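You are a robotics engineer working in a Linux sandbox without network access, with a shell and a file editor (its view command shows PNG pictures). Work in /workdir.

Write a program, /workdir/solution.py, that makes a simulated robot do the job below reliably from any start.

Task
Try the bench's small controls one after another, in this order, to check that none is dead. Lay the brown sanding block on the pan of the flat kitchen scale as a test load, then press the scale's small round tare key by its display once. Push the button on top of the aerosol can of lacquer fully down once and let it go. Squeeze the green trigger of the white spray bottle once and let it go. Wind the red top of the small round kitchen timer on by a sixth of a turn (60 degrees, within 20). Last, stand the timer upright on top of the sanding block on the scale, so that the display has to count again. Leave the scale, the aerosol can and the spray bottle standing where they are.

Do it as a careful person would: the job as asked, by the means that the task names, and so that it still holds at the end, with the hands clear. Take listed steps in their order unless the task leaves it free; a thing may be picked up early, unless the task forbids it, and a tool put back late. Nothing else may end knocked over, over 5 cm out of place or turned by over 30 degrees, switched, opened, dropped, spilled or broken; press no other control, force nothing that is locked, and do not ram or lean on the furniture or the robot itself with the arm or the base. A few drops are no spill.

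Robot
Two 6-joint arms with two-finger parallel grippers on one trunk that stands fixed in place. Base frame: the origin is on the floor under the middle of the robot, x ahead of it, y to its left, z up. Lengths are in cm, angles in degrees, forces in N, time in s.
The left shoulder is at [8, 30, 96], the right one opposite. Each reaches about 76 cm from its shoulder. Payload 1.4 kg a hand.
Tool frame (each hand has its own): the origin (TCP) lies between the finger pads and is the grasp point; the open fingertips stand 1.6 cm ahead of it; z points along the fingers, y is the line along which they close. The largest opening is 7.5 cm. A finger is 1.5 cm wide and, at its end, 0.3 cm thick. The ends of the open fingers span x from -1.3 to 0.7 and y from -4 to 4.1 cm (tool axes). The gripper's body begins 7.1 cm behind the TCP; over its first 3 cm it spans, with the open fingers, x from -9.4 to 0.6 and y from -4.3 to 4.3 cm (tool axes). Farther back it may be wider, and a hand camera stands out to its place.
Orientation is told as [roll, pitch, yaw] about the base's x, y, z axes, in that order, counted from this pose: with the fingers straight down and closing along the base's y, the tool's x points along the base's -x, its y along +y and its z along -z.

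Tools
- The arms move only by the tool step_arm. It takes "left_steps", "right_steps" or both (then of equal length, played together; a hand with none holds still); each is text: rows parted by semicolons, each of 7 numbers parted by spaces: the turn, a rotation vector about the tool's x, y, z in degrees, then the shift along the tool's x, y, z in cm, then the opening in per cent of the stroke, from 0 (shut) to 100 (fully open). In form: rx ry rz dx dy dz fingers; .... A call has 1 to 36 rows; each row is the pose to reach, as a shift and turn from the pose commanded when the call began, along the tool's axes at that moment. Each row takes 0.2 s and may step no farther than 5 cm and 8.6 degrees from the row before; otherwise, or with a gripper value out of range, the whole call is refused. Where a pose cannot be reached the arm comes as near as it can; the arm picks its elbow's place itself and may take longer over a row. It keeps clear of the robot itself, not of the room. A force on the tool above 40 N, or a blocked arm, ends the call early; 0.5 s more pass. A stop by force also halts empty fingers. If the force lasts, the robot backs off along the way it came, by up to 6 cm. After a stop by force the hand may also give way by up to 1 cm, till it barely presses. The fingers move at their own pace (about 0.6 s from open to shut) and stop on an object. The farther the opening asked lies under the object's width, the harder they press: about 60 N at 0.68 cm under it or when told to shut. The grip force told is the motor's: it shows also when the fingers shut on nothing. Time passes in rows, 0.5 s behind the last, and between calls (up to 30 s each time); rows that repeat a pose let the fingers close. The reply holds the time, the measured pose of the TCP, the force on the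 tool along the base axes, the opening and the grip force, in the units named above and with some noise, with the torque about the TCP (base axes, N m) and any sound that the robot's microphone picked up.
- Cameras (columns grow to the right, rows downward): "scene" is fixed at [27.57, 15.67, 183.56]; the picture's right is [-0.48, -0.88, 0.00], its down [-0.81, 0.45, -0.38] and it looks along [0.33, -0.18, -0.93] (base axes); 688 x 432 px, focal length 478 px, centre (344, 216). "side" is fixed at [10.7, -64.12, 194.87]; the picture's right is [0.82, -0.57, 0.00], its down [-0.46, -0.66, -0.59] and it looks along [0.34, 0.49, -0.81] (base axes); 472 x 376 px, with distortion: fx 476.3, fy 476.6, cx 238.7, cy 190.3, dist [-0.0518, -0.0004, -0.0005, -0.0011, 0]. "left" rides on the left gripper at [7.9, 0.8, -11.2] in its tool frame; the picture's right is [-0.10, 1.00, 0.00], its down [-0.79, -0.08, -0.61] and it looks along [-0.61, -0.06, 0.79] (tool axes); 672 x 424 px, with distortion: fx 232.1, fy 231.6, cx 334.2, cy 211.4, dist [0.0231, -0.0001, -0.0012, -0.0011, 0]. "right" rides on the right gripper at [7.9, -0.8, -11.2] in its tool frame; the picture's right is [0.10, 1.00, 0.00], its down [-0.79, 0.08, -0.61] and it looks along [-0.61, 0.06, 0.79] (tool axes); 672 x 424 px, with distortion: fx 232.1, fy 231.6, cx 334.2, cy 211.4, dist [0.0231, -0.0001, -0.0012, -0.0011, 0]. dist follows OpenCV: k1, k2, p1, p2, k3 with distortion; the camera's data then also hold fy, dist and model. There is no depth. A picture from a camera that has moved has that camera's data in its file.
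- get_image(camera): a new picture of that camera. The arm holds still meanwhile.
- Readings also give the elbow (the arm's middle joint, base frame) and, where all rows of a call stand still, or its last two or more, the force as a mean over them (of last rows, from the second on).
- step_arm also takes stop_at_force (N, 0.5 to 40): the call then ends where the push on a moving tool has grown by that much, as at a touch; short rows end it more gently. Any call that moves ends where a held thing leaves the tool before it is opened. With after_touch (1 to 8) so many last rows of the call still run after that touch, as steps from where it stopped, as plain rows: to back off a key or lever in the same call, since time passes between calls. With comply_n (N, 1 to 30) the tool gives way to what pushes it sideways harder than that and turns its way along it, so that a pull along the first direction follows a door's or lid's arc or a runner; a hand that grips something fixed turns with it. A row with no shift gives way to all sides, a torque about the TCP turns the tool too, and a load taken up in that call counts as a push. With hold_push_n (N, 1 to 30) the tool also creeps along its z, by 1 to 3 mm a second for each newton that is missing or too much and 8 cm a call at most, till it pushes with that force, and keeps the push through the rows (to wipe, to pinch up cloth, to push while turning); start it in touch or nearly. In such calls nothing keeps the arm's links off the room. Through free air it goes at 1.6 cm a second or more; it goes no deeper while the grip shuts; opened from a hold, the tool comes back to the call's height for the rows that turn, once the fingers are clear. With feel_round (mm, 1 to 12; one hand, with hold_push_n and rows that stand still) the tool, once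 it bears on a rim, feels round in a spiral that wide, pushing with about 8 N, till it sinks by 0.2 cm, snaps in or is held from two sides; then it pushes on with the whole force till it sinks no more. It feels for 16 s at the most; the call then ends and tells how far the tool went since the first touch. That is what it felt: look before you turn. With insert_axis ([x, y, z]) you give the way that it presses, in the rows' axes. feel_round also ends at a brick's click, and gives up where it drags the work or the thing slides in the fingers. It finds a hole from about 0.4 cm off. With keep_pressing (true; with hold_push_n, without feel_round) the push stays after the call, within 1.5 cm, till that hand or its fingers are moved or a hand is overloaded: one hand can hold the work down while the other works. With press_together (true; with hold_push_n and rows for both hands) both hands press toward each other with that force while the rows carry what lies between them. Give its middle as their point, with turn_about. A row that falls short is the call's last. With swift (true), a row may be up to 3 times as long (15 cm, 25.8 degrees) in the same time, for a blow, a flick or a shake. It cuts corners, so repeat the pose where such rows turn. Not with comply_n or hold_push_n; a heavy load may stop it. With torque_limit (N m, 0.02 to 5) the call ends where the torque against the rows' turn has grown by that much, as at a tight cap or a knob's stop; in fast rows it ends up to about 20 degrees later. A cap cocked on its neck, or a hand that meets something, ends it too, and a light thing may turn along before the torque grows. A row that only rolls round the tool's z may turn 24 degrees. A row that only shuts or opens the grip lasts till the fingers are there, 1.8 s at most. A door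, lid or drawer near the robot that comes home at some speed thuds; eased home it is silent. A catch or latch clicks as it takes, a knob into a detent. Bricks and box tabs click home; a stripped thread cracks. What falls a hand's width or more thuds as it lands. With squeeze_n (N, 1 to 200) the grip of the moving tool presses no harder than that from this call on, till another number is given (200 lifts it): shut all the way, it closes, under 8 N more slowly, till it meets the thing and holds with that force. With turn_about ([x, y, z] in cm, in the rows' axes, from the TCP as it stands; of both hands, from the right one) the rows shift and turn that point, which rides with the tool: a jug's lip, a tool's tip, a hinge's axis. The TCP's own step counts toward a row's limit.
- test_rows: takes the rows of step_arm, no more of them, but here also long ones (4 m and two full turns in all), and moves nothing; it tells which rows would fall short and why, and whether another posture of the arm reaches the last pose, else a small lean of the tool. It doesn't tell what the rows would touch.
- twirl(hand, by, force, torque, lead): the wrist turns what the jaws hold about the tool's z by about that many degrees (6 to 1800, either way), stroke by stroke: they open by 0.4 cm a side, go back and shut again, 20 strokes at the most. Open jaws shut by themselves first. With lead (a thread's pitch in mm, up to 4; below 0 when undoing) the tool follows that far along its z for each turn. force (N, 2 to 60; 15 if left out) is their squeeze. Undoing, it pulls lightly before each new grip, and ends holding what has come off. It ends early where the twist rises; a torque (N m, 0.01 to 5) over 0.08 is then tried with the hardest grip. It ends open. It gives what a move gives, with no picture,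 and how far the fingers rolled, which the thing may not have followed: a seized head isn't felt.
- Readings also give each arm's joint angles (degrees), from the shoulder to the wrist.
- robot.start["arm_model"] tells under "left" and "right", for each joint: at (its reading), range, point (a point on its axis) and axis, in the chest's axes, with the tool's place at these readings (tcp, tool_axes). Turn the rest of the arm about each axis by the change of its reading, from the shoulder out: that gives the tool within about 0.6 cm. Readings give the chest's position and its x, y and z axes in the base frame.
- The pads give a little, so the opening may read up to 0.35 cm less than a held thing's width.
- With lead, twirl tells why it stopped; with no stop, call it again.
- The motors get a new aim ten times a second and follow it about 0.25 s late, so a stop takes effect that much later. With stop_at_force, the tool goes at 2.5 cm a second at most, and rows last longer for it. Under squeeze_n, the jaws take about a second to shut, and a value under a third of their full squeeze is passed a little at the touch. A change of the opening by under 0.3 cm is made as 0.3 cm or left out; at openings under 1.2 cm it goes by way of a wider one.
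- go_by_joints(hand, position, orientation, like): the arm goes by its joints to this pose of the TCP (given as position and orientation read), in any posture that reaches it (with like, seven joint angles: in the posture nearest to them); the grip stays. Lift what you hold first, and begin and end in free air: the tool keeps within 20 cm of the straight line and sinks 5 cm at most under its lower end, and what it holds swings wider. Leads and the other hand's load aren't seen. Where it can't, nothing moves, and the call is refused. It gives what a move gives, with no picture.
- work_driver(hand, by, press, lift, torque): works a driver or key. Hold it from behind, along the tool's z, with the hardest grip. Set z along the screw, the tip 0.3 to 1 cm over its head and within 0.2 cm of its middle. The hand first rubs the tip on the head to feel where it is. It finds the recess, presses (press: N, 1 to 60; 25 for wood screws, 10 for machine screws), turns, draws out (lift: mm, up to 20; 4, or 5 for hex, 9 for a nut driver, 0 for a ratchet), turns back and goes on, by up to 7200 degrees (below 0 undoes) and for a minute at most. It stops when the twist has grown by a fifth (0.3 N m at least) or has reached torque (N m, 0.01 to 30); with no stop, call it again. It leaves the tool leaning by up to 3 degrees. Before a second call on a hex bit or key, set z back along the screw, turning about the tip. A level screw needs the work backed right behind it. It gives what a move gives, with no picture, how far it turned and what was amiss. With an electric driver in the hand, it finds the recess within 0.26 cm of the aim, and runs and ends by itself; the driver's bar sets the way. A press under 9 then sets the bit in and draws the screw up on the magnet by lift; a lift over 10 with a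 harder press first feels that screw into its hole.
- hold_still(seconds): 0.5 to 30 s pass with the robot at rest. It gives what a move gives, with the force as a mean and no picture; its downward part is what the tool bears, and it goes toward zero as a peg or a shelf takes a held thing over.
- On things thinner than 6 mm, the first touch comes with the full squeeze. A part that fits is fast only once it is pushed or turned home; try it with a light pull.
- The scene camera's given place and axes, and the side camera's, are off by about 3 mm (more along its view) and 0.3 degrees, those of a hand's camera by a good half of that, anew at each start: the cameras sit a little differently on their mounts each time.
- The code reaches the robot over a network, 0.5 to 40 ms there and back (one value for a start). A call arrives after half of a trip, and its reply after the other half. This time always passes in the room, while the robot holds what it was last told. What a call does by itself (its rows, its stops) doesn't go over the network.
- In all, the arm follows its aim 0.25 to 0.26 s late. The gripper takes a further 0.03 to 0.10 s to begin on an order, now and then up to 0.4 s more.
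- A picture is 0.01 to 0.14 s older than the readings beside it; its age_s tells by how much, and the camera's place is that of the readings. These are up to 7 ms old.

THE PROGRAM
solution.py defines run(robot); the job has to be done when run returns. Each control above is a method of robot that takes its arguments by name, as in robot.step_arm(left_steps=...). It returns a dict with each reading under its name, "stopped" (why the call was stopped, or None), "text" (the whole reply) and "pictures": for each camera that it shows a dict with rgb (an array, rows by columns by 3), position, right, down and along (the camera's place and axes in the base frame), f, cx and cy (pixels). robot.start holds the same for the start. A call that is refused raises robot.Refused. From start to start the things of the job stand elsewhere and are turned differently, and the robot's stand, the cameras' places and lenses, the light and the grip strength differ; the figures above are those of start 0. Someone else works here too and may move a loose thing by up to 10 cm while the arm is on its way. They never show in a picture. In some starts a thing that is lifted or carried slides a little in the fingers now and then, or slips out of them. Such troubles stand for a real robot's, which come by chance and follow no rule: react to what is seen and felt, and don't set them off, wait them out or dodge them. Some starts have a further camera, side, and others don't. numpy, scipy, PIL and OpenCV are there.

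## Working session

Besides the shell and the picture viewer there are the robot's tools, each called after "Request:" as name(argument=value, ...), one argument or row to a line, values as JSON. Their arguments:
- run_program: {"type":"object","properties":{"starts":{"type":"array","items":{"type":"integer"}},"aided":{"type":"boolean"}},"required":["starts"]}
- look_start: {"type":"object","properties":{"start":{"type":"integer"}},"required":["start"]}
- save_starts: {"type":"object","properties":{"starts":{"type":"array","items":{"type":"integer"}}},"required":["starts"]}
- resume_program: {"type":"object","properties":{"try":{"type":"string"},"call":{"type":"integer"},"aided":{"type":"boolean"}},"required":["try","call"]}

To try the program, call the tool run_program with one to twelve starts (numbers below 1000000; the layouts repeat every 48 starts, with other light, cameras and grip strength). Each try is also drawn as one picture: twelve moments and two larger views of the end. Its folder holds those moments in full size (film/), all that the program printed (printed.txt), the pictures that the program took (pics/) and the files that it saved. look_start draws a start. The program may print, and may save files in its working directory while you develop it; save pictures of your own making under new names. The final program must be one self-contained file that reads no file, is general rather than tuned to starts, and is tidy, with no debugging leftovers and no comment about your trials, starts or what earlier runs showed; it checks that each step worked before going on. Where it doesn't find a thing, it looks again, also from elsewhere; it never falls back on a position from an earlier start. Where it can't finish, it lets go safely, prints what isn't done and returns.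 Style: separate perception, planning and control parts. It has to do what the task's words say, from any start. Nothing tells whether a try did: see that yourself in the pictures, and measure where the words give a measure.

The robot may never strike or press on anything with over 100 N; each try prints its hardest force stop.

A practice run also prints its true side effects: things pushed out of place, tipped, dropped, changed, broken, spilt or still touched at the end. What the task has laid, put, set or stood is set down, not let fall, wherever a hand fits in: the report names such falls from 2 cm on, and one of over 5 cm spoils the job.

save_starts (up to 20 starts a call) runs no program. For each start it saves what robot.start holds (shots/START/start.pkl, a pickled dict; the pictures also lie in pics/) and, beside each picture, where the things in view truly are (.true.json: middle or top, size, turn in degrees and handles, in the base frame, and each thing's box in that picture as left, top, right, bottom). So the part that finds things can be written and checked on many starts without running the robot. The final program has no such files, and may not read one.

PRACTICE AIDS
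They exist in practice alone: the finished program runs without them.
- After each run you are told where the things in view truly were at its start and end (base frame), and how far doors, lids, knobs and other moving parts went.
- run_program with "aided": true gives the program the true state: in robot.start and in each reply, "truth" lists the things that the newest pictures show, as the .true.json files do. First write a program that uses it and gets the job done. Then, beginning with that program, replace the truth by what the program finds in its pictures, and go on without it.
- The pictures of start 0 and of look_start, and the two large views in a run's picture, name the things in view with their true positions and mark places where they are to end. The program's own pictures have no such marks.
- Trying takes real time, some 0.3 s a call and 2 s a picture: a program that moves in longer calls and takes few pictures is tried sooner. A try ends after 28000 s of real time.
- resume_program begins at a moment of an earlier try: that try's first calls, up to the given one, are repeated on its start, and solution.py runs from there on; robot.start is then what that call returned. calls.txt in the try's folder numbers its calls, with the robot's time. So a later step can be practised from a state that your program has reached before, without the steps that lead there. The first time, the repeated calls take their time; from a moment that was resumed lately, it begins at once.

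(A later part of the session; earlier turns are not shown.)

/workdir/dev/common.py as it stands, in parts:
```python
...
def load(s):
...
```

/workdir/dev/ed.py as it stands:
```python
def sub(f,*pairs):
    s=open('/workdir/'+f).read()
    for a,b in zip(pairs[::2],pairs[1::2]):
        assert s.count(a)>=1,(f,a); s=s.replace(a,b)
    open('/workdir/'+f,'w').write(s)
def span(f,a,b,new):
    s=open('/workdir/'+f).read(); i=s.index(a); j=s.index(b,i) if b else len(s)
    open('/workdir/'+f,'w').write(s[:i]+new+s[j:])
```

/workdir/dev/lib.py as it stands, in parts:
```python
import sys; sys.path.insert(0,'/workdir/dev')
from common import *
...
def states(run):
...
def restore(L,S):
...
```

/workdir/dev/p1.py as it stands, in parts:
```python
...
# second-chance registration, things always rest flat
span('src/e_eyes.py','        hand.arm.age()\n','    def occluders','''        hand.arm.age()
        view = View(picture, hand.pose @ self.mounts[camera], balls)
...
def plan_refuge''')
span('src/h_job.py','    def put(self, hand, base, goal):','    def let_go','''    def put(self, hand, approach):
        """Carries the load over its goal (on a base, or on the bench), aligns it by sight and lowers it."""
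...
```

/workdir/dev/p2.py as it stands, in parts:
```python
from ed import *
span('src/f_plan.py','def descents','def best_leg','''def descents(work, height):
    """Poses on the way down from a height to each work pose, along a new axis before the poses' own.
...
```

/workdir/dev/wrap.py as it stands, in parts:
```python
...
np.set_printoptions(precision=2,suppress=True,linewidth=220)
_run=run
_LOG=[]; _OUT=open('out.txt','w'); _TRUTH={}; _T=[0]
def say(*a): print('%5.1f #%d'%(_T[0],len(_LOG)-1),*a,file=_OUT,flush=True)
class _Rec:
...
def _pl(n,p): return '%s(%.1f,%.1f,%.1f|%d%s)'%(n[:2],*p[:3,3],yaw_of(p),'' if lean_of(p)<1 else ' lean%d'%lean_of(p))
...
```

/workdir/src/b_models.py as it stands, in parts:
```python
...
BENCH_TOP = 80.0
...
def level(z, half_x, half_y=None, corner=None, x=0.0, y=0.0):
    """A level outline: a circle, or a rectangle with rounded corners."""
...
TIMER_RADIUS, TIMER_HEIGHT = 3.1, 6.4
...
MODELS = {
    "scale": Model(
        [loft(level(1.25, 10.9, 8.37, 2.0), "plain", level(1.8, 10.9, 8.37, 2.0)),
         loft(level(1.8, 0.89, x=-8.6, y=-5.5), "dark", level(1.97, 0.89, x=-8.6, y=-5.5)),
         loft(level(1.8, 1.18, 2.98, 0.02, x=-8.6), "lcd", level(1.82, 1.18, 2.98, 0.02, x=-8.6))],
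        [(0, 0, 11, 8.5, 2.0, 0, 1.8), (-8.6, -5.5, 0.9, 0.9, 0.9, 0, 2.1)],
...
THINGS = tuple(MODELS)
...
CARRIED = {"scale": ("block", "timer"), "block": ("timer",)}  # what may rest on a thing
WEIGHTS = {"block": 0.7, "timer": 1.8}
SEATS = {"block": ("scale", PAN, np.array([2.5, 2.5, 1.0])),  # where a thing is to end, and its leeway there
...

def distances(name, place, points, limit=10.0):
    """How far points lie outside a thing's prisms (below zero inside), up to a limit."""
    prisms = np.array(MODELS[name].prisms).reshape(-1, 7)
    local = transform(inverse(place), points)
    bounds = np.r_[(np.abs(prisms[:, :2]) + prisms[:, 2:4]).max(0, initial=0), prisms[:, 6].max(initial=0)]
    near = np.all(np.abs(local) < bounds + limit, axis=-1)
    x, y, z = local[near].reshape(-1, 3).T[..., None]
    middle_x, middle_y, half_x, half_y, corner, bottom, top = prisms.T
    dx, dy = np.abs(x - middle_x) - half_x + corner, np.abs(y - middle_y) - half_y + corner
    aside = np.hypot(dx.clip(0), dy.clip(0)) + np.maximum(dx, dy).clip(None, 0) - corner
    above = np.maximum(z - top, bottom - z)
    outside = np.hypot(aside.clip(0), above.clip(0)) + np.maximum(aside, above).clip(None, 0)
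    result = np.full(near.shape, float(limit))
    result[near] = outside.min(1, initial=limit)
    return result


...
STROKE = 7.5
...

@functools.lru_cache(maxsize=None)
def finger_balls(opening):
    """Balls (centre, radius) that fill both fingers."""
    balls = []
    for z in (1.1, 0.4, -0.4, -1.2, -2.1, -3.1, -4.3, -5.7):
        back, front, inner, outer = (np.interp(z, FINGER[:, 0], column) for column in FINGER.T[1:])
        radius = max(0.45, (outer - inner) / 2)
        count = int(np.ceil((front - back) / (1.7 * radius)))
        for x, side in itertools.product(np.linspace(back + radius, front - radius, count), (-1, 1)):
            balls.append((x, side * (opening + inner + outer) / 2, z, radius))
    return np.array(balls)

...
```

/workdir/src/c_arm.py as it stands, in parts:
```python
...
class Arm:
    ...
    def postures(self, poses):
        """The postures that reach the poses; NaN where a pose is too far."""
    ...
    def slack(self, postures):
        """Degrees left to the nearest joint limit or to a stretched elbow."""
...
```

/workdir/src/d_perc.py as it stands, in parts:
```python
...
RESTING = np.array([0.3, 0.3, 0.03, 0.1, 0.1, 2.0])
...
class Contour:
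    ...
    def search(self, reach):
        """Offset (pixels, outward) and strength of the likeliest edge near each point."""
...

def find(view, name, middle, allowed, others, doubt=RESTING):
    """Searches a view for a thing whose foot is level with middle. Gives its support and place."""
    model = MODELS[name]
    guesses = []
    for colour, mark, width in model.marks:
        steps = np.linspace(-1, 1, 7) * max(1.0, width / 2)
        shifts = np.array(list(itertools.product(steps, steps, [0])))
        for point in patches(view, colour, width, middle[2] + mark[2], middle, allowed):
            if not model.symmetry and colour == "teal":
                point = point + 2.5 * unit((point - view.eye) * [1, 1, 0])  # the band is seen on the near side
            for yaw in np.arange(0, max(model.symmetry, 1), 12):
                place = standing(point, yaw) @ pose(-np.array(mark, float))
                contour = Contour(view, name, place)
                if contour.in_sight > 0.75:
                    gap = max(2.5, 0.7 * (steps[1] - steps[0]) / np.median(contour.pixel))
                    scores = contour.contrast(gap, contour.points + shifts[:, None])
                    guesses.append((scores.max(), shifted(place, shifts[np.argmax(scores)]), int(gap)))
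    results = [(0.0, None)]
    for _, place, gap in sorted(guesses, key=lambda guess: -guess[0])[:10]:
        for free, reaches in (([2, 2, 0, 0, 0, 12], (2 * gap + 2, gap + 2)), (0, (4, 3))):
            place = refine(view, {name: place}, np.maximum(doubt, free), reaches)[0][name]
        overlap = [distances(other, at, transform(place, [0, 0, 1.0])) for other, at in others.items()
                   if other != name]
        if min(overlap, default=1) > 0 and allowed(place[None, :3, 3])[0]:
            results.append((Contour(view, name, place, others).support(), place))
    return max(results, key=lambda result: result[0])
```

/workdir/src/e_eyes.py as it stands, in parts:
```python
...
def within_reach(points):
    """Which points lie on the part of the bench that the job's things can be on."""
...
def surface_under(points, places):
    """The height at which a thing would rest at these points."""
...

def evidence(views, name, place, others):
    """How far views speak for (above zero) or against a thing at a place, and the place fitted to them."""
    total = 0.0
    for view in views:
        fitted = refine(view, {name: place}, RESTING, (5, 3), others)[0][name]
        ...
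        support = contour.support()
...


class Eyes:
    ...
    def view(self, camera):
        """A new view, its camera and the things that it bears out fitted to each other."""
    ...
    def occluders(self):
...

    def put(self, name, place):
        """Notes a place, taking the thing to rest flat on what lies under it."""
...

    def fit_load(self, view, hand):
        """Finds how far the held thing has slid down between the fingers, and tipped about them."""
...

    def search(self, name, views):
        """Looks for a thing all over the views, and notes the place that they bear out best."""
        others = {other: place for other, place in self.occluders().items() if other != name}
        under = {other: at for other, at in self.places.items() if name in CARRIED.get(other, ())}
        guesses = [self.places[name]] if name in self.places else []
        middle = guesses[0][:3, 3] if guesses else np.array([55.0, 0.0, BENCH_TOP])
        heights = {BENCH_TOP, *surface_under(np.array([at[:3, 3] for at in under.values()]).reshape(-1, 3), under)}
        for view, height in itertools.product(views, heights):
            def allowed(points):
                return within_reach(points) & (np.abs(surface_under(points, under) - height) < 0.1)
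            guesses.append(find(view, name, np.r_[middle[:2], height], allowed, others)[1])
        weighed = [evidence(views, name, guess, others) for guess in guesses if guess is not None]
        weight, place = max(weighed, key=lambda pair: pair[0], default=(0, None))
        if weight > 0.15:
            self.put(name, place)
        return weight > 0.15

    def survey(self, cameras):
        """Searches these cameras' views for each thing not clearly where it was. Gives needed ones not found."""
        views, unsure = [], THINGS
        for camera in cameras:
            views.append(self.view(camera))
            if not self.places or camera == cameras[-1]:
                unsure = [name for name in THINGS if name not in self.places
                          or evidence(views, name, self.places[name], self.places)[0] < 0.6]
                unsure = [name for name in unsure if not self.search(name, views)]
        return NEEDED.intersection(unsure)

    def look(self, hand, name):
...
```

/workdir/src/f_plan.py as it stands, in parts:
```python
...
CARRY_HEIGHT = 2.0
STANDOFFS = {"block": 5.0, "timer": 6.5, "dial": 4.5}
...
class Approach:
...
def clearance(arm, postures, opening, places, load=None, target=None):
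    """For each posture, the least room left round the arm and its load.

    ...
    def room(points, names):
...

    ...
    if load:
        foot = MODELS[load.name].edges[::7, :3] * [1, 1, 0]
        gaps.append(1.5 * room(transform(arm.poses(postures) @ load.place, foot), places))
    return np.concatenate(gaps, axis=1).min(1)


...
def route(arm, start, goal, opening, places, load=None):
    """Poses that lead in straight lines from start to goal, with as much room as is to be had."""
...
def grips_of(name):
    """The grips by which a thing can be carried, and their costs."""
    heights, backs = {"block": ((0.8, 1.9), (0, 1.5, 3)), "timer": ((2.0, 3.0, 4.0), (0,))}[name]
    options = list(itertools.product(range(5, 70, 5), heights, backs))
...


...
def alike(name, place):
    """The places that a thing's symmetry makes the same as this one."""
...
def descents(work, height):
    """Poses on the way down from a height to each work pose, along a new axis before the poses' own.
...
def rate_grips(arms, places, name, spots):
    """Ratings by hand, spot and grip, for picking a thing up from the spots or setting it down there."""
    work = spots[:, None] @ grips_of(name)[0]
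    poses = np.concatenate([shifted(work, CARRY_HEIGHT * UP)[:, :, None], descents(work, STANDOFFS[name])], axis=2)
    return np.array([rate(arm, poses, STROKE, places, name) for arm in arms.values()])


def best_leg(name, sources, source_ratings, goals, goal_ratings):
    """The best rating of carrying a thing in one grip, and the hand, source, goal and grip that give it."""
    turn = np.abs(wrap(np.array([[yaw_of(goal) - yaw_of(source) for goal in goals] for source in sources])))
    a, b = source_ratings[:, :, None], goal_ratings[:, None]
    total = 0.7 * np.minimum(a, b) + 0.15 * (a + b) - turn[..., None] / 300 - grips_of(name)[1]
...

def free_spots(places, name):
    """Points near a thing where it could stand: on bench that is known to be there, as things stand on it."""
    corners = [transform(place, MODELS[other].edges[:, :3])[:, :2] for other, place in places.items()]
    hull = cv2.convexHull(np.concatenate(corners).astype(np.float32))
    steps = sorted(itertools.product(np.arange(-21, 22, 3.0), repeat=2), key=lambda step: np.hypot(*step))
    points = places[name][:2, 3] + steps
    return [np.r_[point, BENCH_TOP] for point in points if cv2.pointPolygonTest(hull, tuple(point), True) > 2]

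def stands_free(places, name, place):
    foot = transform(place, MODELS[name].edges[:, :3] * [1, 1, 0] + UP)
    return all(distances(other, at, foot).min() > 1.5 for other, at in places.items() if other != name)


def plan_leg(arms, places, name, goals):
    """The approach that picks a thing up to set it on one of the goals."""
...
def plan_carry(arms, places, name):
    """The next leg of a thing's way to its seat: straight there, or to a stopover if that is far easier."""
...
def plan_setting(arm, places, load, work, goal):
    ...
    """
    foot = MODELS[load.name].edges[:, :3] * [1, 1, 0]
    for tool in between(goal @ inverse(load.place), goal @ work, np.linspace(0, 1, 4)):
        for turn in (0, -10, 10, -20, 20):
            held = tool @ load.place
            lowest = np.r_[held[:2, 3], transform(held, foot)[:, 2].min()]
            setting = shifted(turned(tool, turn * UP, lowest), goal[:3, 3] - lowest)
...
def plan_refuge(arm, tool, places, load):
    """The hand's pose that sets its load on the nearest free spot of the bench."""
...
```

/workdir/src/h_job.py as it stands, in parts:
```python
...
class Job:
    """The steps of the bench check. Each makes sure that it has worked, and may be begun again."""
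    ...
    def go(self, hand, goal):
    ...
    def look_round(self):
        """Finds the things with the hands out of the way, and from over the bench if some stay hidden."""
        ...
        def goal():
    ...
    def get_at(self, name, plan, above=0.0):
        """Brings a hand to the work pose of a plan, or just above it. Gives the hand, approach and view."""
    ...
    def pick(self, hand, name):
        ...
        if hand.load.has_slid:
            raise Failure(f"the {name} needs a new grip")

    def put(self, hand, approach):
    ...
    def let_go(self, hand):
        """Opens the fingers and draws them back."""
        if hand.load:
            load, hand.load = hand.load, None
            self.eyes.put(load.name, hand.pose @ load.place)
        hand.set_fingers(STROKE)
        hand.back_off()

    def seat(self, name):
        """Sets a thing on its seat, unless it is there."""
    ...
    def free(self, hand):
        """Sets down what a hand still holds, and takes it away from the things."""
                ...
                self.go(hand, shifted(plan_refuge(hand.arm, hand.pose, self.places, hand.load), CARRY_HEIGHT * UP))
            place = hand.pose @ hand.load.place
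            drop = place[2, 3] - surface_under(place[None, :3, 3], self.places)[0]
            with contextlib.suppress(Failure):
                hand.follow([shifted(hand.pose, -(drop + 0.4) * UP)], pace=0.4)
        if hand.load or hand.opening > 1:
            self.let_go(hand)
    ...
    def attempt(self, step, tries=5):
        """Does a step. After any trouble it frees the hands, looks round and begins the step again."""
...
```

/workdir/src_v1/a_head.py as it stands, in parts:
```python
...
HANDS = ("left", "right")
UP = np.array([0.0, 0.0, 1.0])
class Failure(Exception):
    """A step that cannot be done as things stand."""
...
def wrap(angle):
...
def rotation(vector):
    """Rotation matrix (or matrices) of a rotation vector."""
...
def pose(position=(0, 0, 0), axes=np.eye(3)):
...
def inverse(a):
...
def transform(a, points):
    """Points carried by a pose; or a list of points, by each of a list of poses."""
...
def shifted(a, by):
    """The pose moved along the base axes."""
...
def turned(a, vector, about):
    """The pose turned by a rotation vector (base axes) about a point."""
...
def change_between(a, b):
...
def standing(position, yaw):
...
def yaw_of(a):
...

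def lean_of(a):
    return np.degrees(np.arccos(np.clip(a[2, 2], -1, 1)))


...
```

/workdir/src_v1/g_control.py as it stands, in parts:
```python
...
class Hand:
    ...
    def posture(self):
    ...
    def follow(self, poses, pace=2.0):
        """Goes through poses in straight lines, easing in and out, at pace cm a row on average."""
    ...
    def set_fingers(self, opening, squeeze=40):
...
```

View /workdir/runs/031_start46/film.png

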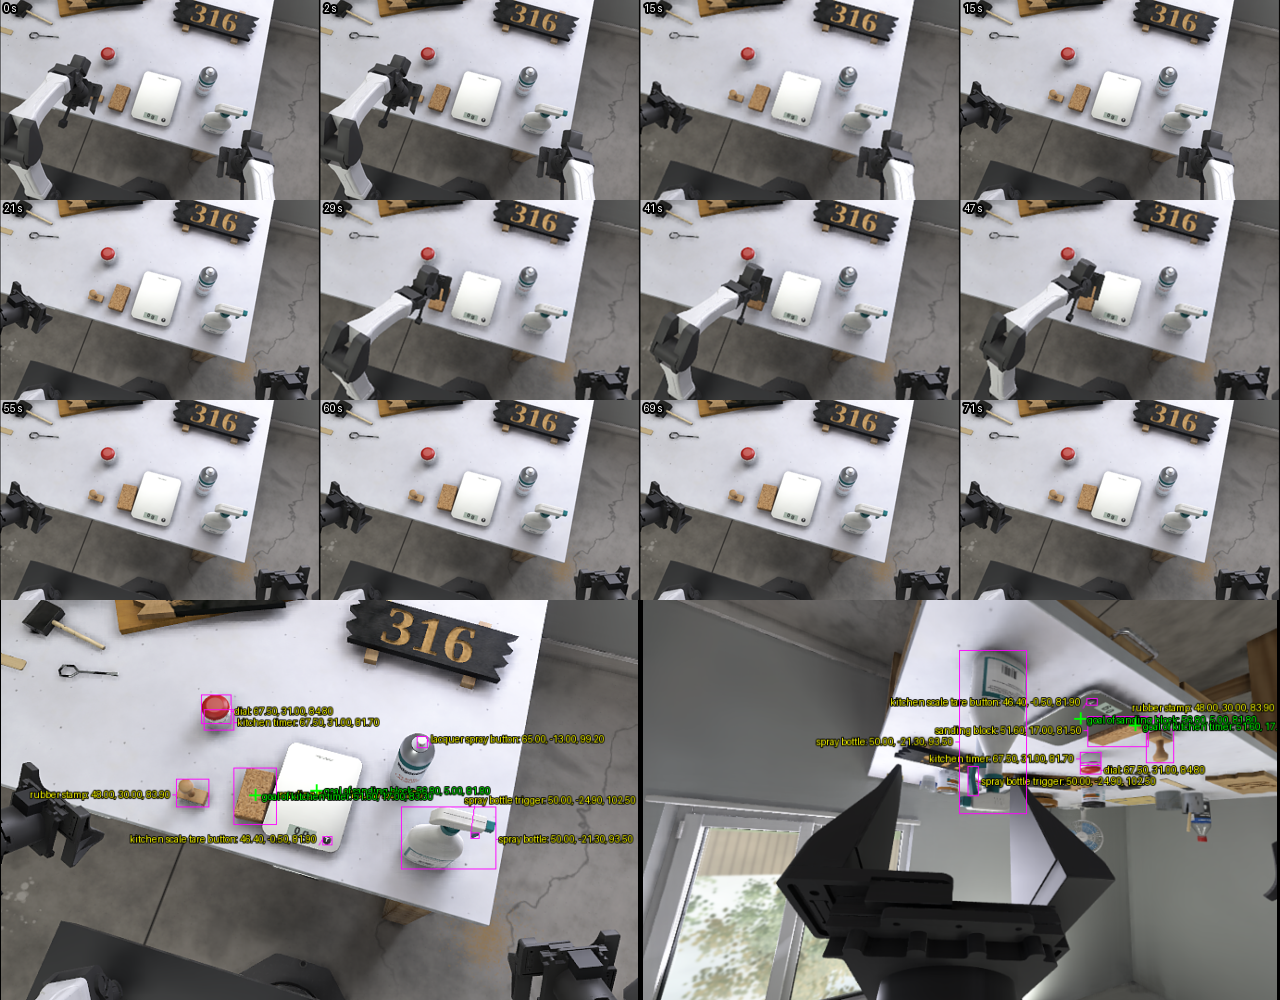

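```bash
cd /workdir/dev; cat > /tmp/e3.py <<'E'
import sys; sys.path.insert(0,'/workdir/dev')
from ed import *
sub('src/f_plan.py','((0.8, 1.9), (0, 1.5, 3))','((0.8, 1.5, 2.15), (0, 1.5, 3))')
E
python3 /tmp/e3.py; cat > t30.py <<'E'
from lib import *
import sys
L,SS=states('31:46'); E=restore(L,SS[-1]); arms={h:E.hands[h].arm for h in HANDS}; P=dict(E.places)
print({n:p[:3,3] for n,p in P.items()})
for dy in (0,-.3,.3,.6,1,1.5):
    Q=dict(P); Q['block']=shifted(P['block'],[0,dy,0])
    try: a=plan_carry(arms,Q,'block'); print(dy,a.hand,a.rating,a.base,a.work[:3,3],lean_of(a.work))
    except Failure as e: print(dy,e)
E
export OMP_NUM_THREADS=1; python3 t30.py; cat build.py; awk -v a=90 -v b=125 '{n=substr($2,2)+0} n>=a&&n<=b' ../runs/031_start35/out.txt | grep -B6 -A8 TROUBLE | cut -c1-200
```

```text
{'scale': array([55.43,  5.14, 80.  ]), 'timer': array([68.17, 31.14, 80.  ]), 'can': array([ 65.38, -12.84,  80.  ]), 'bottle': array([ 50.52, -20.94,  80.  ]), 'stamp': array([48.41, 30.18, 80.  ]), 'block': array([52.14, 17.07, 80.  ])}
0 left 1.183929366035614 scale [0.   0.   3.62] 150.0
-0.3 left 1.1833322413348304 scale [0.   0.   3.62] 150.0
0.3 left 1.1845301429669415 scale [-0.    0.    3.62] 150.0
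0.6 left 1.2209672730751993 scale [0.   0.   3.62] 150.0
1 left 1.5259120489219828 scale [-0.    0.    3.62] 150.0
1.5 left 2.1560489236841867 scale [-0.    0.    3.62] 150.0
import sys,glob
def source(parts='abcdefgh'):
    return ''.join(open(f).read() for f in sorted(glob.glob('/workdir/src/[a-z]_*.py')) if f.split('/')[-1][0] in parts)
if __name__=='__main__':
    s=source(sys.argv[1] if len(sys.argv)>1 else 'abcdefgh')
    for f in sys.argv[2:]: s+='\n\n'+open(f).read()
    open('/workdir/solution.py','w').write(s); print(len(s.splitlines()),'lines')
```

```bash
cd /workdir/runs; grep -B7 -A22 TROUBLE 031_start35/out.txt | grep -v "view s" | cut -c1-200
```

```text
 34.7 #20 settle [ 0.06 -0.02  0.04  0.14 -0.03  0.01]
 34.7 #21 view right sc0.97 bl0.91 ti0.55 st0.88 d=[ 0.  -0.   0.  -0.  -0.1  0. ]
 34.7 #21 look ok bl(43.2,9.1,80.0|90)  T bl[43.0, 9.0, 81.5]|-90,0 ti[65.5, 10.2, 81.7]|-12,0 0.0 -0.0 -0.0 -0.0
 37.2 #22 set_fingers (0,) 6.12 T bl[43.1, 9.0, 81.5]|-90,0 ti[65.5, 10.2, 81.7]|-12,0 0.0 -0.0 -0.0 -0.0
 39.1 #23 follow r 1 (43.2,9.1,85.4 az90 t24) lag [ 0.1  0.  -0.  -0.2 -0.2  0.2]
 39.1 #24 view right sc1.00 ti0.78 st0.94 bl0.84 d=[-0.1 -0.  -0.1 -0.1  0.1  0.1] load bl(43.2,9.4,80.8|90)
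 39.1 #24 look ok   T bl[43.0, 9.1, 82.2]|-90,0 ti[65.5, 10.2, 81.7]|-12,0 0.0 -0.0 -0.0 -0.0
 39.1 #24 TROUBLE Failure('the block needs a new grip') bl[43.0, 9.1, 82.2]|-90,0 ti[65.5, 10.2, 81.7]|-12,0 0.0 -0.0 -0.0 -0.0
 39.1 #24 set_fingers (7.5,) 7.49 T bl[43.0, 9.1, 82.2]|-90,0 ti[65.5, 10.2, 81.7]|-12,0 0.0 -0.0 -0.0 -0.0
 41.6 #25 follow r 1 (43.2,9.1,84.1 az90 t24) lag [-0.1 -0.   0.2 -0.   0.1  0. ]
 43.7 #26 set_fingers (7.5,) 7.49 T bl[43.0, 9.1, 81.5]|-90,0 ti[65.5, 10.2, 81.7]|-12,0 0.0 -0.0 -0.0 -0.0
 47.0 #27 follow r 2 (43.2,9.1,89.1 az90 t33) lag [ 0.1 -0.2 -0.6 -0.7  0.6 -0.5]
 54.0 #28 follow r 1 (32.0,-36.0,108.0 az22 t43) lag [ 0.  -0.1 -0.1  0.2  0.5 -0. ]
 54.0 #31 view left sc0.91 ti0.77 ca0.75 bo0.63 st0.73 bl1.00 d=[ 0.1  0.   0.1 -0.  -0.2  0.1]
 54.0 #32 view right sc0.92 ti0.87 ca0.44 bo0.88 st0.81 bl0.85 d=[ 0.3  0.1  0.3  0.5 -0.9  0.1]
 54.0 #32 survey sc(50.2,-4.8,80.0|0) ti(65.8,10.4,80.0|0) ca(60.0,-22.8,80.0|0) bo(45.4,-30.8,80.0|-1) st(43.1,20.1,80.0|179) bl(43.1,9.1,80.0|90)
 64.2 #33 follow r 1 (43.1,9.1,88.4 az90 t33) lag [ 0.1 -0.  -0.1  0.2  0.1 -0.3]
 64.2 #33 set_fingers (7.5,) 7.49 T bl[43.0, 9.1, 81.5]|-90,0 ti[65.5, 10.2, 81.7]|-12,0 0.0 -0.0 -0.0 -0.0
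 64.2 #34 view right sc0.98 ti0.97 st0.89 bl0.92 d=[ 0.1 -0.4 -0.1 -0.8 -0.2 -0.1]
 64.2 #34 look ok bl(43.2,9.2,80.0|90)  T bl[43.0, 9.1, 81.5]|-90,0 ti[65.5, 10.2, 81.7]|-12,0 0.0 -0.0 -0.0 -0.0
 65.9 #35 follow r 1 (43.2,9.2,88.4 az90 t33) lag [-0.  -0.  -0.3 -0.2  0.4 -0.1]
 65.9 #35 settle [-0.04 -0.05 -0.27 -0.16  0.36 -0.07]
 69.0 #36 follow r 1 (43.2,9.2,83.4 az90 t24) lag [ 0.2 -0.   0.1  0.2  0.1 -0. ]
 69.0 #36 settle [ 0.16 -0.04  0.07  0.18  0.11 -0.01]
 69.0 #37 view right sc0.99 st0.89 bl0.91 d=[-0.1 -0.  -0.1 -0.1  0.1  0. ]
 69.0 #37 look ok bl(43.2,9.1,80.0|90)  T bl[43.0, 9.1, 81.5]|-90,0 ti[65.5, 10.2, 81.7]|-12,0 0.0 -0.0 -0.0 -0.0
 71.5 #38 set_fingers (0,) 6.12 T bl[43.1, 9.1, 81.5]|-90,0 ti[65.5, 10.2, 81.7]|-12,0 0.0 -0.0 -0.0 -0.0
 73.4 #39 follow r 1 (43.1,9.2,85.3 az90 t24) lag [ 0.1 -0.1 -0.3 -0.3 -0.1  0. ]
```

```bash
cd /workdir/dev; export OMP_NUM_THREADS=1; cat > t31.py <<'E'
from lib import *
import traceback
L,SS=states('31:35'); S=[s for s in SS if s['i']==24][0]; E=restore(L,S); E.view('right'); h=E.hands['right']
try:
    w=plan_refuge(h.arm,h.pose,E.places,h.load); print(w[:3,3],h.pose[:3,3])
    print([p[:3,3] for p in route(h.arm,h.pose,shifted(w,2*UP),h.opening,E.places,h.load)])
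except Exception: traceback.print_exc()
print(clearance(h.arm,h.posture[None],h.opening,E.places,h.load), (h.pose@h.load.place)[:3,3])
E
python3 t31.py
```

```text
[0.36] [43.21  9.38 80.76]Traceback (most recent call last):
  File "/workdir/dev/t31.py", line 5, in <module>
    w=plan_refuge(h.arm,h.pose,E.places,h.load); print(w[:3,3],h.pose[:3,3])
  File "solution", line 1205, in plan_refuge
lib.Failure: there is no free spot for the block
```

```bash
cd /workdir/dev; export OMP_NUM_THREADS=1; cat >> t31.py <<'E'
held=h.pose@h.load.place; P=E.places
for p in free_spots({**P,'block':held},'block')[:40]:
    spot=standing(p,yaw_of(held)); work=spot@inverse(h.load.place); q=h.arm.postures(work)
    if stands_free(P,'block',spot): print(p,h.arm.slack(q),clearance(h.arm,np.nan_to_num(q),7.5,P,target='block'))
E
python3 t31.py 2>&1 | tail -14
```

```text
Traceback (most recent call last):
  File "/workdir/dev/t31.py", line 5, in <module>
    w=plan_refuge(h.arm,h.pose,E.places,h.load); print(w[:3,3],h.pose[:3,3])
  File "solution", line 1205, in plan_refuge
lib.Failure: there is no free spot for the block
[0.36] [43.21  9.38 80.76]
[52.21 12.38 80.  ] [-90.] [3.2]
[52.21 15.38 80.  ] [-90.] [3.2]
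[55.21 12.38 80.  ] [-90.] [3.2]
[55.21 15.38 80.  ] [-90.] [3.2]
```

```bash
cd /workdir/dev; cp -r ../src ../src_v2; cat > /tmp/e4.py <<'E'
import sys; sys.path.insert(0,'/workdir/dev')
from ed import *
sub('src/d_perc.py','''def find(view, name, middle, allowed, others, doubt=RESTING):
    """Searches a view for a thing whose foot is level with middle. Gives its support and place."""
    model = MODELS[name]
    guesses = []
    for colour, mark, width in model.marks:
        steps''','''def find(view, name, attitude, middle, allowed, others):
    """Searches a view for a thing that rests in an attitude, level with middle. Gives its likeliest place."""
    model = MODELS[name]
    yaws = np.arange(0, max(model.symmetry, 1) if is_upright(attitude) else 360, 12)
    guesses = []
    for colour, mark, width in model.marks:
        mark = transform(attitude, mark)
        steps''','''            for yaw in np.arange(0, max(model.symmetry, 1), 12):
                place = standing(point, yaw) @ pose(-np.array(mark, float))
''','''            for yaw in yaws:
                place = standing(point, yaw) @ shifted(attitude, -mark)
''','np.maximum(doubt, free)','np.maximum(RESTING, free)','''    return max(results, key=lambda result: result[0])
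''','''    return max(results, key=lambda result: result[0])[1]
''')
sub('src/a_head.py','''def lean_of(a):
    return np.degrees(np.arccos(np.clip(a[2, 2], -1, 1)))
''','''def is_upright(a):
    return a[2, 2] > np.cos(np.radians(5))
''')
sub('dev/wrap.py','''_run=run
''','''_run=run
def lean_of(a): return np.degrees(np.arccos(np.clip(a[2,2],-1,1)))
''')
sub('dev/lib.py','''NAMES={''','''def lean_of(a): return np.degrees(np.arccos(np.clip(a[2,2],-1,1)))
NAMES={''')
sub('src/b_models.py','''WEIGHTS =''','''LYING = {"timer": pose((-TIMER_HEIGHT / 2, 0, TIMER_RADIUS), rotation([0, 90, 0]))}  # after a fall
WEIGHTS =''')
sub('src/e_eyes.py','''def evidence(views''','''def leanings(name, place, base, base_place):
    """Places near the given one in which a thing rests with one side up on the rim of a base."""
    _, _, half_x, half_y, _, _, height = MODELS[base].prisms[0]
    sides = np.array([base_place[:3, 0], -base_place[:3, 0], base_place[:3, 1], -base_place[:3, 1]])
    gaps = sides @ (place - base_place)[:3, 3] - [half_x, half_x, half_y, half_y]
    out, gap = sides[np.argmax(gaps)], gaps.max()
    flat = standing([*place[:2, 3], base_place[2, 3] + height], yaw_of(place))
    extent, rim = np.max(MODELS[name].edges[:, :3] @ flat[:3, :3].T @ out), flat[:3, 3] - gap * out
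    slopes = np.arange(8, 42, 2.5)
    overhangs = height / np.sin(np.radians(slopes))
    return [turned(shifted(flat, (overhang - extent - gap) * out), slope * np.cross(UP, out), rim)
            for slope, overhang in zip(slopes, overhangs)
            if extent - 1 < overhang < 2 * extent + 0.3 and abs(overhang - extent - gap) < 4]


def evidence(views''')
span('src/e_eyes.py','    def put(self, name, place):','    def fit_load','''    def bases(self, name):
        """The places of the things that this one may rest on."""
        return {other: place for other, place in self.places.items() if name in CARRIED.get(other, ())}

    def put(self, name, place):
        """Notes a place; an upright thing is taken to rest flat on what lies under it."""
        if is_upright(place):
            place = standing([*place[:2, 3], surface_under(place[None, :3, 3], self.bases(name))[0]], yaw_of(place))
        self.places[name] = place

''')
span('src/e_eyes.py','    def search(self, name, views):','    def survey','''    def search(self, name, views):
        """Looks for a thing all over the views, and notes the place that they bear out best."""
        others = {other: place for other, place in self.occluders().items() if other != name}
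        bases, last = self.bases(name), self.places.get(name)
        middle = [55.0, 0.0] if last is None else last[:2, 3]
        heights = {BENCH_TOP, *(place[2, 3] + MODELS[base].prisms[0][6] for base, place in bases.items())}

        def finds(attitude):
            for view, height in itertools.product(views, heights):
                def allowed(points):
                    return within_reach(points) & (np.abs(surface_under(points, bases) - height) < 0.1)
                yield find(view, name, attitude, np.r_[middle, height], allowed, others)

        def best(guesses):
            weighed = [evidence(views, name, guess, others) for guess in guesses if guess is not None]
            return max(weighed, key=lambda pair: pair[0], default=(0, None))

        weight, place = best([last, *finds(pose())])
        if last is not None and bases:  # it may have fallen
            fallen = [guess for base in bases for guess in leanings(name, place, base, bases[base])]
            fallen_weight, fallen_place = best([*fallen, *(finds(LYING[name]) if name in LYING else ())])
            if fallen_weight > weight + 0.2:
                weight, place = fallen_weight, fallen_place
        if weight > 0.15:
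            self.put(name, place)
        return weight > 0.15

''')
sub('src/f_plan.py','''        foot = MODELS[load.name].edges[::7, :3] * [1, 1, 0]
        gaps.append(1.5 * room(transform(arm.poses(postures) @ load.place, foot), places))
''','''        hull = MODELS[load.name].edges[::7, :3]
        hull = np.concatenate([hull, hull * [1, 1, 0]])
        gaps.append(1.5 * room(transform(arm.poses(postures) @ load.place, hull), places))
''','''    work = spots[:, None] @ grips_of(name)[0]
    poses = np.concatenate([shifted(work, CARRY_HEIGHT * UP)[:, :, None], descents(work, STANDOFFS[name])], axis=2)
''','''    poses = spots[:, None, None] @ descents(grips_of(name)[0], STANDOFFS[name])
    poses = np.concatenate([shifted(poses[:, :, -1:], CARRY_HEIGHT * UP), poses], axis=2)
''')
sub('src/h_job.py','''            raise Failure(f"the {name} needs a new grip")
''','''            self.set_down(hand)
            raise Failure(f"the {name} needs a new grip")
''','''            load, hand.load = hand.load, None
            self.eyes.put(load.name, hand.pose @ load.place)
''','''            name, place, hand.load = hand.load.name, hand.pose @ hand.load.place, None
            self.eyes.put(name, standing(place[:3, 3], yaw_of(place)))
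''','''            place = hand.pose @ hand.load.place
            drop = place[2, 3] - surface_under(place[None, :3, 3], self.places)[0]
            with contextlib.suppress(Failure):
                hand.follow([shifted(hand.pose, -(drop + 0.4) * UP)], pace=0.4)
''','''            self.set_down(hand)
''','''    def seat(self, name):''','''    def set_down(self, hand):
        """Lowers the load onto whatever is under it, and lets it go."""
        hull = transform(hand.pose @ hand.load.place, hull_of(hand.load.name))
        drop = np.min(hull[:, 2] - surface_under(hull, self.places))
        with contextlib.suppress(Failure):
            hand.follow([shifted(hand.pose, -(max(drop, 0) + 0.4) * UP)], pace=0.4)
        self.let_go(hand)

    def seat(self, name):''')
sub('src/f_plan.py','''        hull = MODELS[load.name].edges[::7, :3]
        hull = np.concatenate([hull, hull * [1, 1, 0]])
        gaps.append(1.5 * room(transform(arm.poses(postures) @ load.place, hull), places))
''','''        gaps.append(1.5 * room(transform(arm.poses(postures) @ load.place, hull_of(load.name)), places))
''','''    foot = MODELS[load.name].edges[:, :3] * [1, 1, 0]
    for tool''','''    for tool''','transform(held, foot)[:, 2].min()','transform(held, hull_of(load.name))[:, 2].min()',
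'''    foot = transform(place, MODELS[name].edges[:, :3] * [1, 1, 0] + UP)
    return all(distances(other, at, foot).min() > 1.5 for other, at in places.items() if other != name)
''','''    hull = transform(place, hull_of(name))
    return all(distances(other, at, hull).min() > 1.5 for other, at in places.items() if other != name)
''','''    corners = [transform(place, MODELS[other].edges[:, :3])[:, :2] for other, place in places.items()]
    hull = cv2.convexHull(np.concatenate(corners).astype(np.float32))
''','''    corners = [transform(place, hull_of(other))[:, :2] for other, place in places.items()]
    bench = cv2.convexHull(np.concatenate(corners).astype(np.float32))
''','cv2.pointPolygonTest(hull,','cv2.pointPolygonTest(bench,')
sub('src/b_models.py','''def distances(name''','''@functools.lru_cache(maxsize=None)
def hull_of(name):
    """Points round the foot and the top of a thing's main body, about 1 cm apart."""
    x, y, half_x, half_y, corner, bottom, top = MODELS[name].prisms[0]
    outline = level(bottom, half_x, half_y, corner, x, y)
    points = np.concatenate([np.linspace(a, b, int(np.ceil(np.linalg.norm(b - a))), endpoint=False)
                             for a, b in zip(outline, np.roll(outline, -1, axis=0))])
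    return np.concatenate([points, points + (top - bottom) * UP])


def distances(name''')
E
python3 /tmp/e4.py; export OMP_NUM_THREADS=1; python3 -c "
from lib import *
for n in THINGS: print(n,hull_of(n).shape)
S=standing([50,0,80],0)
for n,p in(('block',standing([50,10,80],0)),('block',standing([50,10,80],80)),('timer',standing([50,12,80],0))):
    for q in leanings(n,p,'scale',S): print(n,q[:3,3],round(lean_of(q)),transform(q,hull_of(n))[:,2].min().round(2),distances('scale',S,transform(q,hull_of(n))).min().round(2))
"; python3 t4.py 2>&1 | tail -50 | cut -c1-200 | awk '{print}' | grep -E "r0\.|r1\.[0-4]|Fail|no " | head
```

```text
scale (172, 3)
block (72, 3)
timer (48, 3)
can (48, 3)
bottle (76, 3)
stamp (40, 3)
block [50.   11.13 80.95] 18 79.99 0.1
block [50.   10.45 81.07] 20 79.99 0.05
block [50.    9.93 81.2 ] 23 79.98 0.2
block [50.    9.51 81.32] 26 79.98 0.09
block [50.    9.18 81.44] 28 79.98 0.26
block [50.    8.92 81.55] 30 79.98 0.04
block [50.    8.71 81.67] 33 79.98 0.11
block [50.    8.53 81.78] 35 79.98 0.23
block [50.    8.39 81.88] 38 79.97 0.24
block [50.    8.28 81.99] 40 79.97 0.12
block [50.   12.47 81.07] 11 79.98 0.05
block [50.   10.6  81.31] 13 79.98 0.14
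block [50.    9.36 81.56] 16 79.97 0.01
block [50.    8.48 81.81] 18 79.97 0.02
block [50.    7.84 82.05] 21 79.96 0.22
timer [50.   11.09 80.96] 18 80.01 0.05
timer [50.   10.41 81.09] 20 80.01 0.13
timer [50.    9.88 81.21] 23 80.01 0.15
timer [50.    9.47 81.34] 26 80.01 0.05
timer [50.    9.14 81.46] 28 80.01 0.22
timer [50.    8.88 81.58] 30 80.01 0.03
timer [50.    8.67 81.69] 33 80.01 0.11
timer [50.   8.5 81.8] 35 80.01 0.24
timer [50.    8.36 81.91] 38 80.01 0.18
timer [50.    8.25 82.02] 40 80.01 0.05
```

```bash
cd /workdir/dev; cat > /tmp/e5.py <<'E'
import sys; sys.path.insert(0,'/workdir/dev')
from ed import *
sub('src/f_plan.py','''    turn = np.abs(wrap(np.array([[yaw_of(goal) - yaw_of(source) for goal in goals] for source in sources])))
''','''    turn = np.array([np.linalg.norm(change_between(source, goals)[:, 3:], axis=1) for source in sources])
''')
E
python3 /tmp/e5.py; cat > drop.py <<'E'
def _run(robot):
    job=Job(robot); rnd=np.random.default_rng(int(abs(robot.start['left_position'][0]*1000+robot.start['right_position'][0]*7777)))
    job.attempt(job.find_things)
    def drop(name,base):
        B=job.places[base]; hx,hy,top=[MODELS[base].prisms[0][k] for k in(2,3,6)]
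        for _ in range(30):
            yaw=rnd.choice([0,90])+rnd.uniform(-25,25) if name=='block' else 0
            if base=='scale': p=[rnd.uniform(-3,7),hy+rnd.uniform(-.3,3.3),top]
            else: p=[rnd.uniform(-3,3),(hy+rnd.uniform(0,3))*np.sign(B[1,1]+.3*B[0,1]),top]
            g=B@standing(p,yaw)
            if not stands_free({k:v for k,v in job.places.items() if k not in('scale',base)},name,g): continue
            if plan_leg(job.arms,job.places,name,alike(name,g)).rating>1.2: break
        hand,ap,_=job.get_at(name,lambda a,P:plan_leg(a,P,name,alike(name,g)))
        job.pick(hand,name); job.go(hand,shifted(ap.goal@inverse(hand.load.place),1.7*UP))
        hand.set_fingers(STROKE); job.free(hand)
        try: job.look_round()
        except Failure as e: say('LOOK',e)
        t=_TRUTH[{'block':'sanding block','timer':'kitchen timer'}[name]]
        m='DROP %s on %s: true %s|%d,%d  seen %s'%(name,base,t['centre'],t['yaw'],t['tilt'],_pl(name,job.places[name]@pose([0,0,1.5 if name=='block' else 1.7])))
        say(m); print(m)
    try:
        for name,base in _DROPS:
            job.attempt(lambda:job.seat('block') if name=='timer' else None)
            drop(name,base); job.attempt(lambda:job.seat(name))
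    except Failure as e: print('FAILED',e)
_DROPS=[('block','scale')]*3+[('timer','scale')]*2+[('timer','block')]
E
cd ..; python3 dev/build.py abcdefgh dev/wrap.py dev/drop.py; cd dev;  python3 t4.py 2>&1 | tail -2
```

```text
1828 lines
46 | B(50,20,-1) l r2.7 az0 t30 off0.0>0 | s r r2.9 az0 t25 | c l r3.0 az-34 t87 | b l r2.4 az0 t103 | W l r2.5 az31 t45 60 | T l r2.7 az1 t40 z3.4 1s
47 | B(48,9,-89) r r2.4 az90 t40 off0.0>-100 | s r r3.0 az0 t25 | c r r2.9 az-15 t87 | b r r2.3 az0 t94 | W l r2.3 az18 t55 60 | T l r2.4 az-6 t50 z3.3 1s
```

Request:
run_program(
  starts=[46,41,28],
  aided=true,
)

```text
start 46: the program ran to its end; ended at 259 s after 138 calls; force stops 0; side effects: sanding block doesn't lie flat; picture: runs/032_start46/film.png
truly, at the start (base frame, cm): sanding block middle [50.5, 20.2, 81.5], turned -1.0 degrees; kitchen scale pan top [56.8, 5.0, 81.8], turned -90.0 degrees; kitchen scale tare button middle [46.4, -0.5, 81.9], slid to -0.0 (shut 0.0, open 0.2); lacquer spray button middle [65.0, -13.0, 99.2], slid to -0.0 (shut 0.0, open 0.3); spray bottle trigger middle [50.0, -24.9, 102.5], turned to -0.0 degrees (shut 0.0, open 20.0); dial middle [67.5, 31.0, 84.8], turned to 0.0 degrees (shut 0.0, open 355.0); kitchen timer middle [67.5, 31.0, 81.7], turned -138.0 degrees; rubber stamp middle [48.0, 30.0, 83.9], turned -90.0 degrees; spray bottle middle [50.0, -21.3, 93.5], turned 90.0 degrees; kitchen scale middle [55.0, 5.0, 80.9], turned -90.0 degrees; middle table drawer middle [61.1, 55.0, 70.1], slid to 0.0 (shut 0.0, open 32.0); right table drawer middle [61.1, 4.5, 70.1], slid to 0.0 (shut 0.0, open 32.0); lacquer spray can middle [65.0, -13.0, 89.0], turned -90.0 degrees
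truly, at the end (base frame, cm): sanding block middle [61.8, 17.6, 82.6], turned -61.0 degrees; kitchen scale pan top [56.8, 5.0, 81.8], turned -90.0 degrees; kitchen scale tare button middle [46.4, -0.5, 81.9], slid to -0.0 (shut 0.0, open 0.2); lacquer spray button middle [65.0, -13.0, 99.2], slid to -0.0 (shut 0.0, open 0.3); spray bottle trigger middle [50.0, -24.9, 102.5], turned to -0.0 degrees (shut 0.0, open 20.0); dial middle [67.5, 31.0, 84.8], turned to 0.0 degrees (shut 0.0, open 355.0); kitchen timer middle [67.5, 31.0, 81.7], turned -138.0 degrees; spray bottle middle [50.0, -21.3, 93.5], turned 90.0 degrees; rubber stamp middle [48.0, 30.0, 83.9], turned -90.0 degrees
truly, parts that move: kitchen scale tare button slides from 0 (shut) to 2 (open) mm: -0 at the start, -0 to -0 on the way, -0 at the end; lacquer spray button slides from 0 (shut) to 3 (open) mm: -0 at the start, -0 to -0 on the way, -0 at the end; spray bottle trigger turns from 0 (shut) to 20 (open) degrees: -0 at the start, -0 to -0 on the way, -0 at the end; dial turns from 0 (shut) to 355 (open) degrees: 0 at the start, 0 to 0 on the way, 0 at the end; middle table drawer slides from 0 (shut) to 320 (open) mm: 0 at the start, 0 to 0 on the way, 0 at the end; right table drawer slides from 0 (shut) to 320 (open) mm: 0 at the start, 0 to 0 on the way, 0 at the end
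DROP block on scale: true [61.3, 17.6, 82.6]|-61,10  seen bl(61.5,17.1,81.5|107)
FAILED the block needs a new grip

start 41: the program ran to its end; ended at 227 s after 120 calls; force stops 0; side effects: sanding block doesn't lie flat; picture: runs/032_start41/film.png
truly, at the start (base frame, cm): sanding block middle [43.2, 20.7, 81.5], turned -11.0 degrees; kitchen scale pan top [51.8, 5.0, 81.8], turned -90.0 degrees; kitchen scale tare button middle [41.4, -0.5, 81.9], slid to -0.0 (shut 0.0, open 0.2); lacquer spray button middle [60.0, -13.0, 99.2], slid to -0.0 (shut 0.0, open 0.3); spray bottle trigger middle [45.0, -24.9, 102.5], turned to -0.0 degrees (shut 0.0, open 20.0); dial middle [58.7, 18.9, 84.8], turned to 0.0 degrees (shut 0.0, open 355.0); kitchen timer middle [58.7, 18.9, 81.7], turned -71.0 degrees; rubber stamp middle [43.0, 30.0, 83.9], turned -90.0 degrees; spray bottle middle [45.0, -21.3, 93.5], turned 90.0 degrees; lacquer spray can middle [60.0, -13.0, 89.0], turned -90.0 degrees; kitchen scale middle [50.0, 5.0, 80.9], turned -90.0 degrees; right table drawer middle [56.1, 4.5, 70.1], slid to 0.0 (shut 0.0, open 32.0); middle table drawer middle [56.1, 55.0, 70.1], slid to 0.0 (shut 0.0, open 32.0)
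truly, at the end (base frame, cm): sanding block middle [51.5, 18.8, 82.4], turned -81.0 degrees; kitchen scale pan top [51.8, 5.0, 81.8], turned -90.0 degrees; kitchen scale tare button middle [41.4, -0.5, 81.9], slid to -0.0 (shut 0.0, open 0.2); lacquer spray button middle [60.0, -13.0, 99.2], slid to -0.0 (shut 0.0, open 0.3); spray bottle trigger middle [45.0, -24.9, 102.5], turned to -0.0 degrees (shut 0.0, open 20.0); dial middle [58.7, 18.9, 84.8], turned to 0.0 degrees (shut 0.0, open 355.0); kitchen timer middle [58.7, 18.9, 81.7], turned -71.0 degrees; spray bottle middle [45.0, -21.3, 93.5], turned 90.0 degrees; rubber stamp middle [43.0, 30.0, 83.9], turned -90.0 degrees; lacquer spray can middle [60.0, -13.0, 89.0], turned -90.0 degrees; kitchen scale middle [50.0, 5.0, 80.9], turned -90.0 degrees
truly, parts that move: kitchen scale tare button slides from 0 (shut) to 2 (open) mm: -0 at the start, -0 to -0 on the way, -0 at the end; lacquer spray button slides from 0 (shut) to 3 (open) mm: -0 at the start, -0 to -0 on the way, -0 at the end; spray bottle trigger turns from 0 (shut) to 20 (open) degrees: -0 at the start, -0 to -0 on the way, -0 at the end; dial turns from 0 (shut) to 355 (open) degrees: 0 at the start, 0 to 0 on the way, 0 at the end; right table drawer slides from 0 (shut) to 320 (open) mm: 0 at the start, 0 to 0 on the way, 0 at the end; middle table drawer slides from 0 (shut) to 320 (open) mm: 0 at the start, 0 to 0 on the way, 0 at the end
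DROP block on scale: true [50.1, 18.4, 82.5]|-78,10  seen bl(50.4,17.9,81.5|103)
FAILED the block needs a new grip

start 28: the program ran to its end; ended at 324 s after 186 calls; force stops 0; side effects: sanding block doesn't lie flat; picture: runs/032_start28/film.png
truly, at the start (base frame, cm): sanding block middle [48.9, 11.0, 81.5], turned -14.0 degrees; kitchen scale pan top [61.8, -5.0, 81.8], turned -90.0 degrees; kitchen scale tare button middle [51.4, -10.5, 81.9], slid to -0.0 (shut 0.0, open 0.2); lacquer spray button middle [70.0, -23.0, 99.2], slid to -0.0 (shut 0.0, open 0.3); spray bottle trigger middle [55.0, -34.9, 102.5], turned to -0.0 degrees (shut 0.0, open 20.0); dial middle [59.7, 22.4, 84.8], turned to 0.0 degrees (shut 0.0, open 355.0); kitchen timer middle [59.7, 22.4, 81.7], turned 16.0 degrees; rubber stamp middle [53.0, 20.0, 83.9], turned -90.0 degrees; spray bottle middle [55.0, -31.3, 93.5], turned 90.0 degrees; middle table drawer middle [66.1, 45.0, 70.1], slid to 0.0 (shut 0.0, open 32.0); kitchen scale middle [60.0, -5.0, 80.9], turned -90.0 degrees; lacquer spray can middle [70.0, -23.0, 89.0], turned -90.0 degrees
truly, at the end (base frame, cm): sanding block middle [61.9, 7.8, 82.3], turned 10.0 degrees; kitchen scale pan top [61.8, -5.0, 81.8], turned -90.0 degrees; kitchen scale tare button middle [51.4, -10.5, 81.9], slid to -0.0 (shut 0.0, open 0.2); lacquer spray button middle [70.0, -23.0, 99.2], slid to -0.0 (shut 0.0, open 0.3); spray bottle trigger middle [55.0, -34.9, 102.5], turned to -0.0 degrees (shut 0.0, open 20.0); dial middle [59.7, 22.4, 84.8], turned to 0.0 degrees (shut 0.0, open 355.0); kitchen timer middle [59.7, 22.4, 81.7], turned 16.0 degrees; spray bottle middle [55.0, -31.3, 93.5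], turned 90.0 degrees; rubber stamp middle [53.0, 20.0, 83.9], turned -90.0 degrees
truly, parts that move: kitchen scale tare button slides from 0 (shut) to 2 (open) mm: -0 at the start, -0 to -0 on the way, -0 at the end; lacquer spray button slides from 0 (shut) to 3 (open) mm: -0 at the start, -0 to -0 on the way, -0 at the end; spray bottle trigger turns from 0 (shut) to 20 (open) degrees: -0 at the start, -0 to -0 on the way, -0 at the end; dial turns from 0 (shut) to 355 (open) degrees: 0 at the start, 0 to 0 on the way, 0 at the end; middle table drawer slides from 0 (shut) to 320 (open) mm: 0 at the start, 0 to 0 on the way, 0 at the end; right table drawer slides from 0 (shut) to 320 (open) mm: 0 at the start, 0 to 0 on the way, 0 at the end
DROP block on scale: true [61.4, 8.1, 82.3]|14,17  seen bl(61.2,7.4,81.5|14)
FAILED cannot get a clear sight of the block
```

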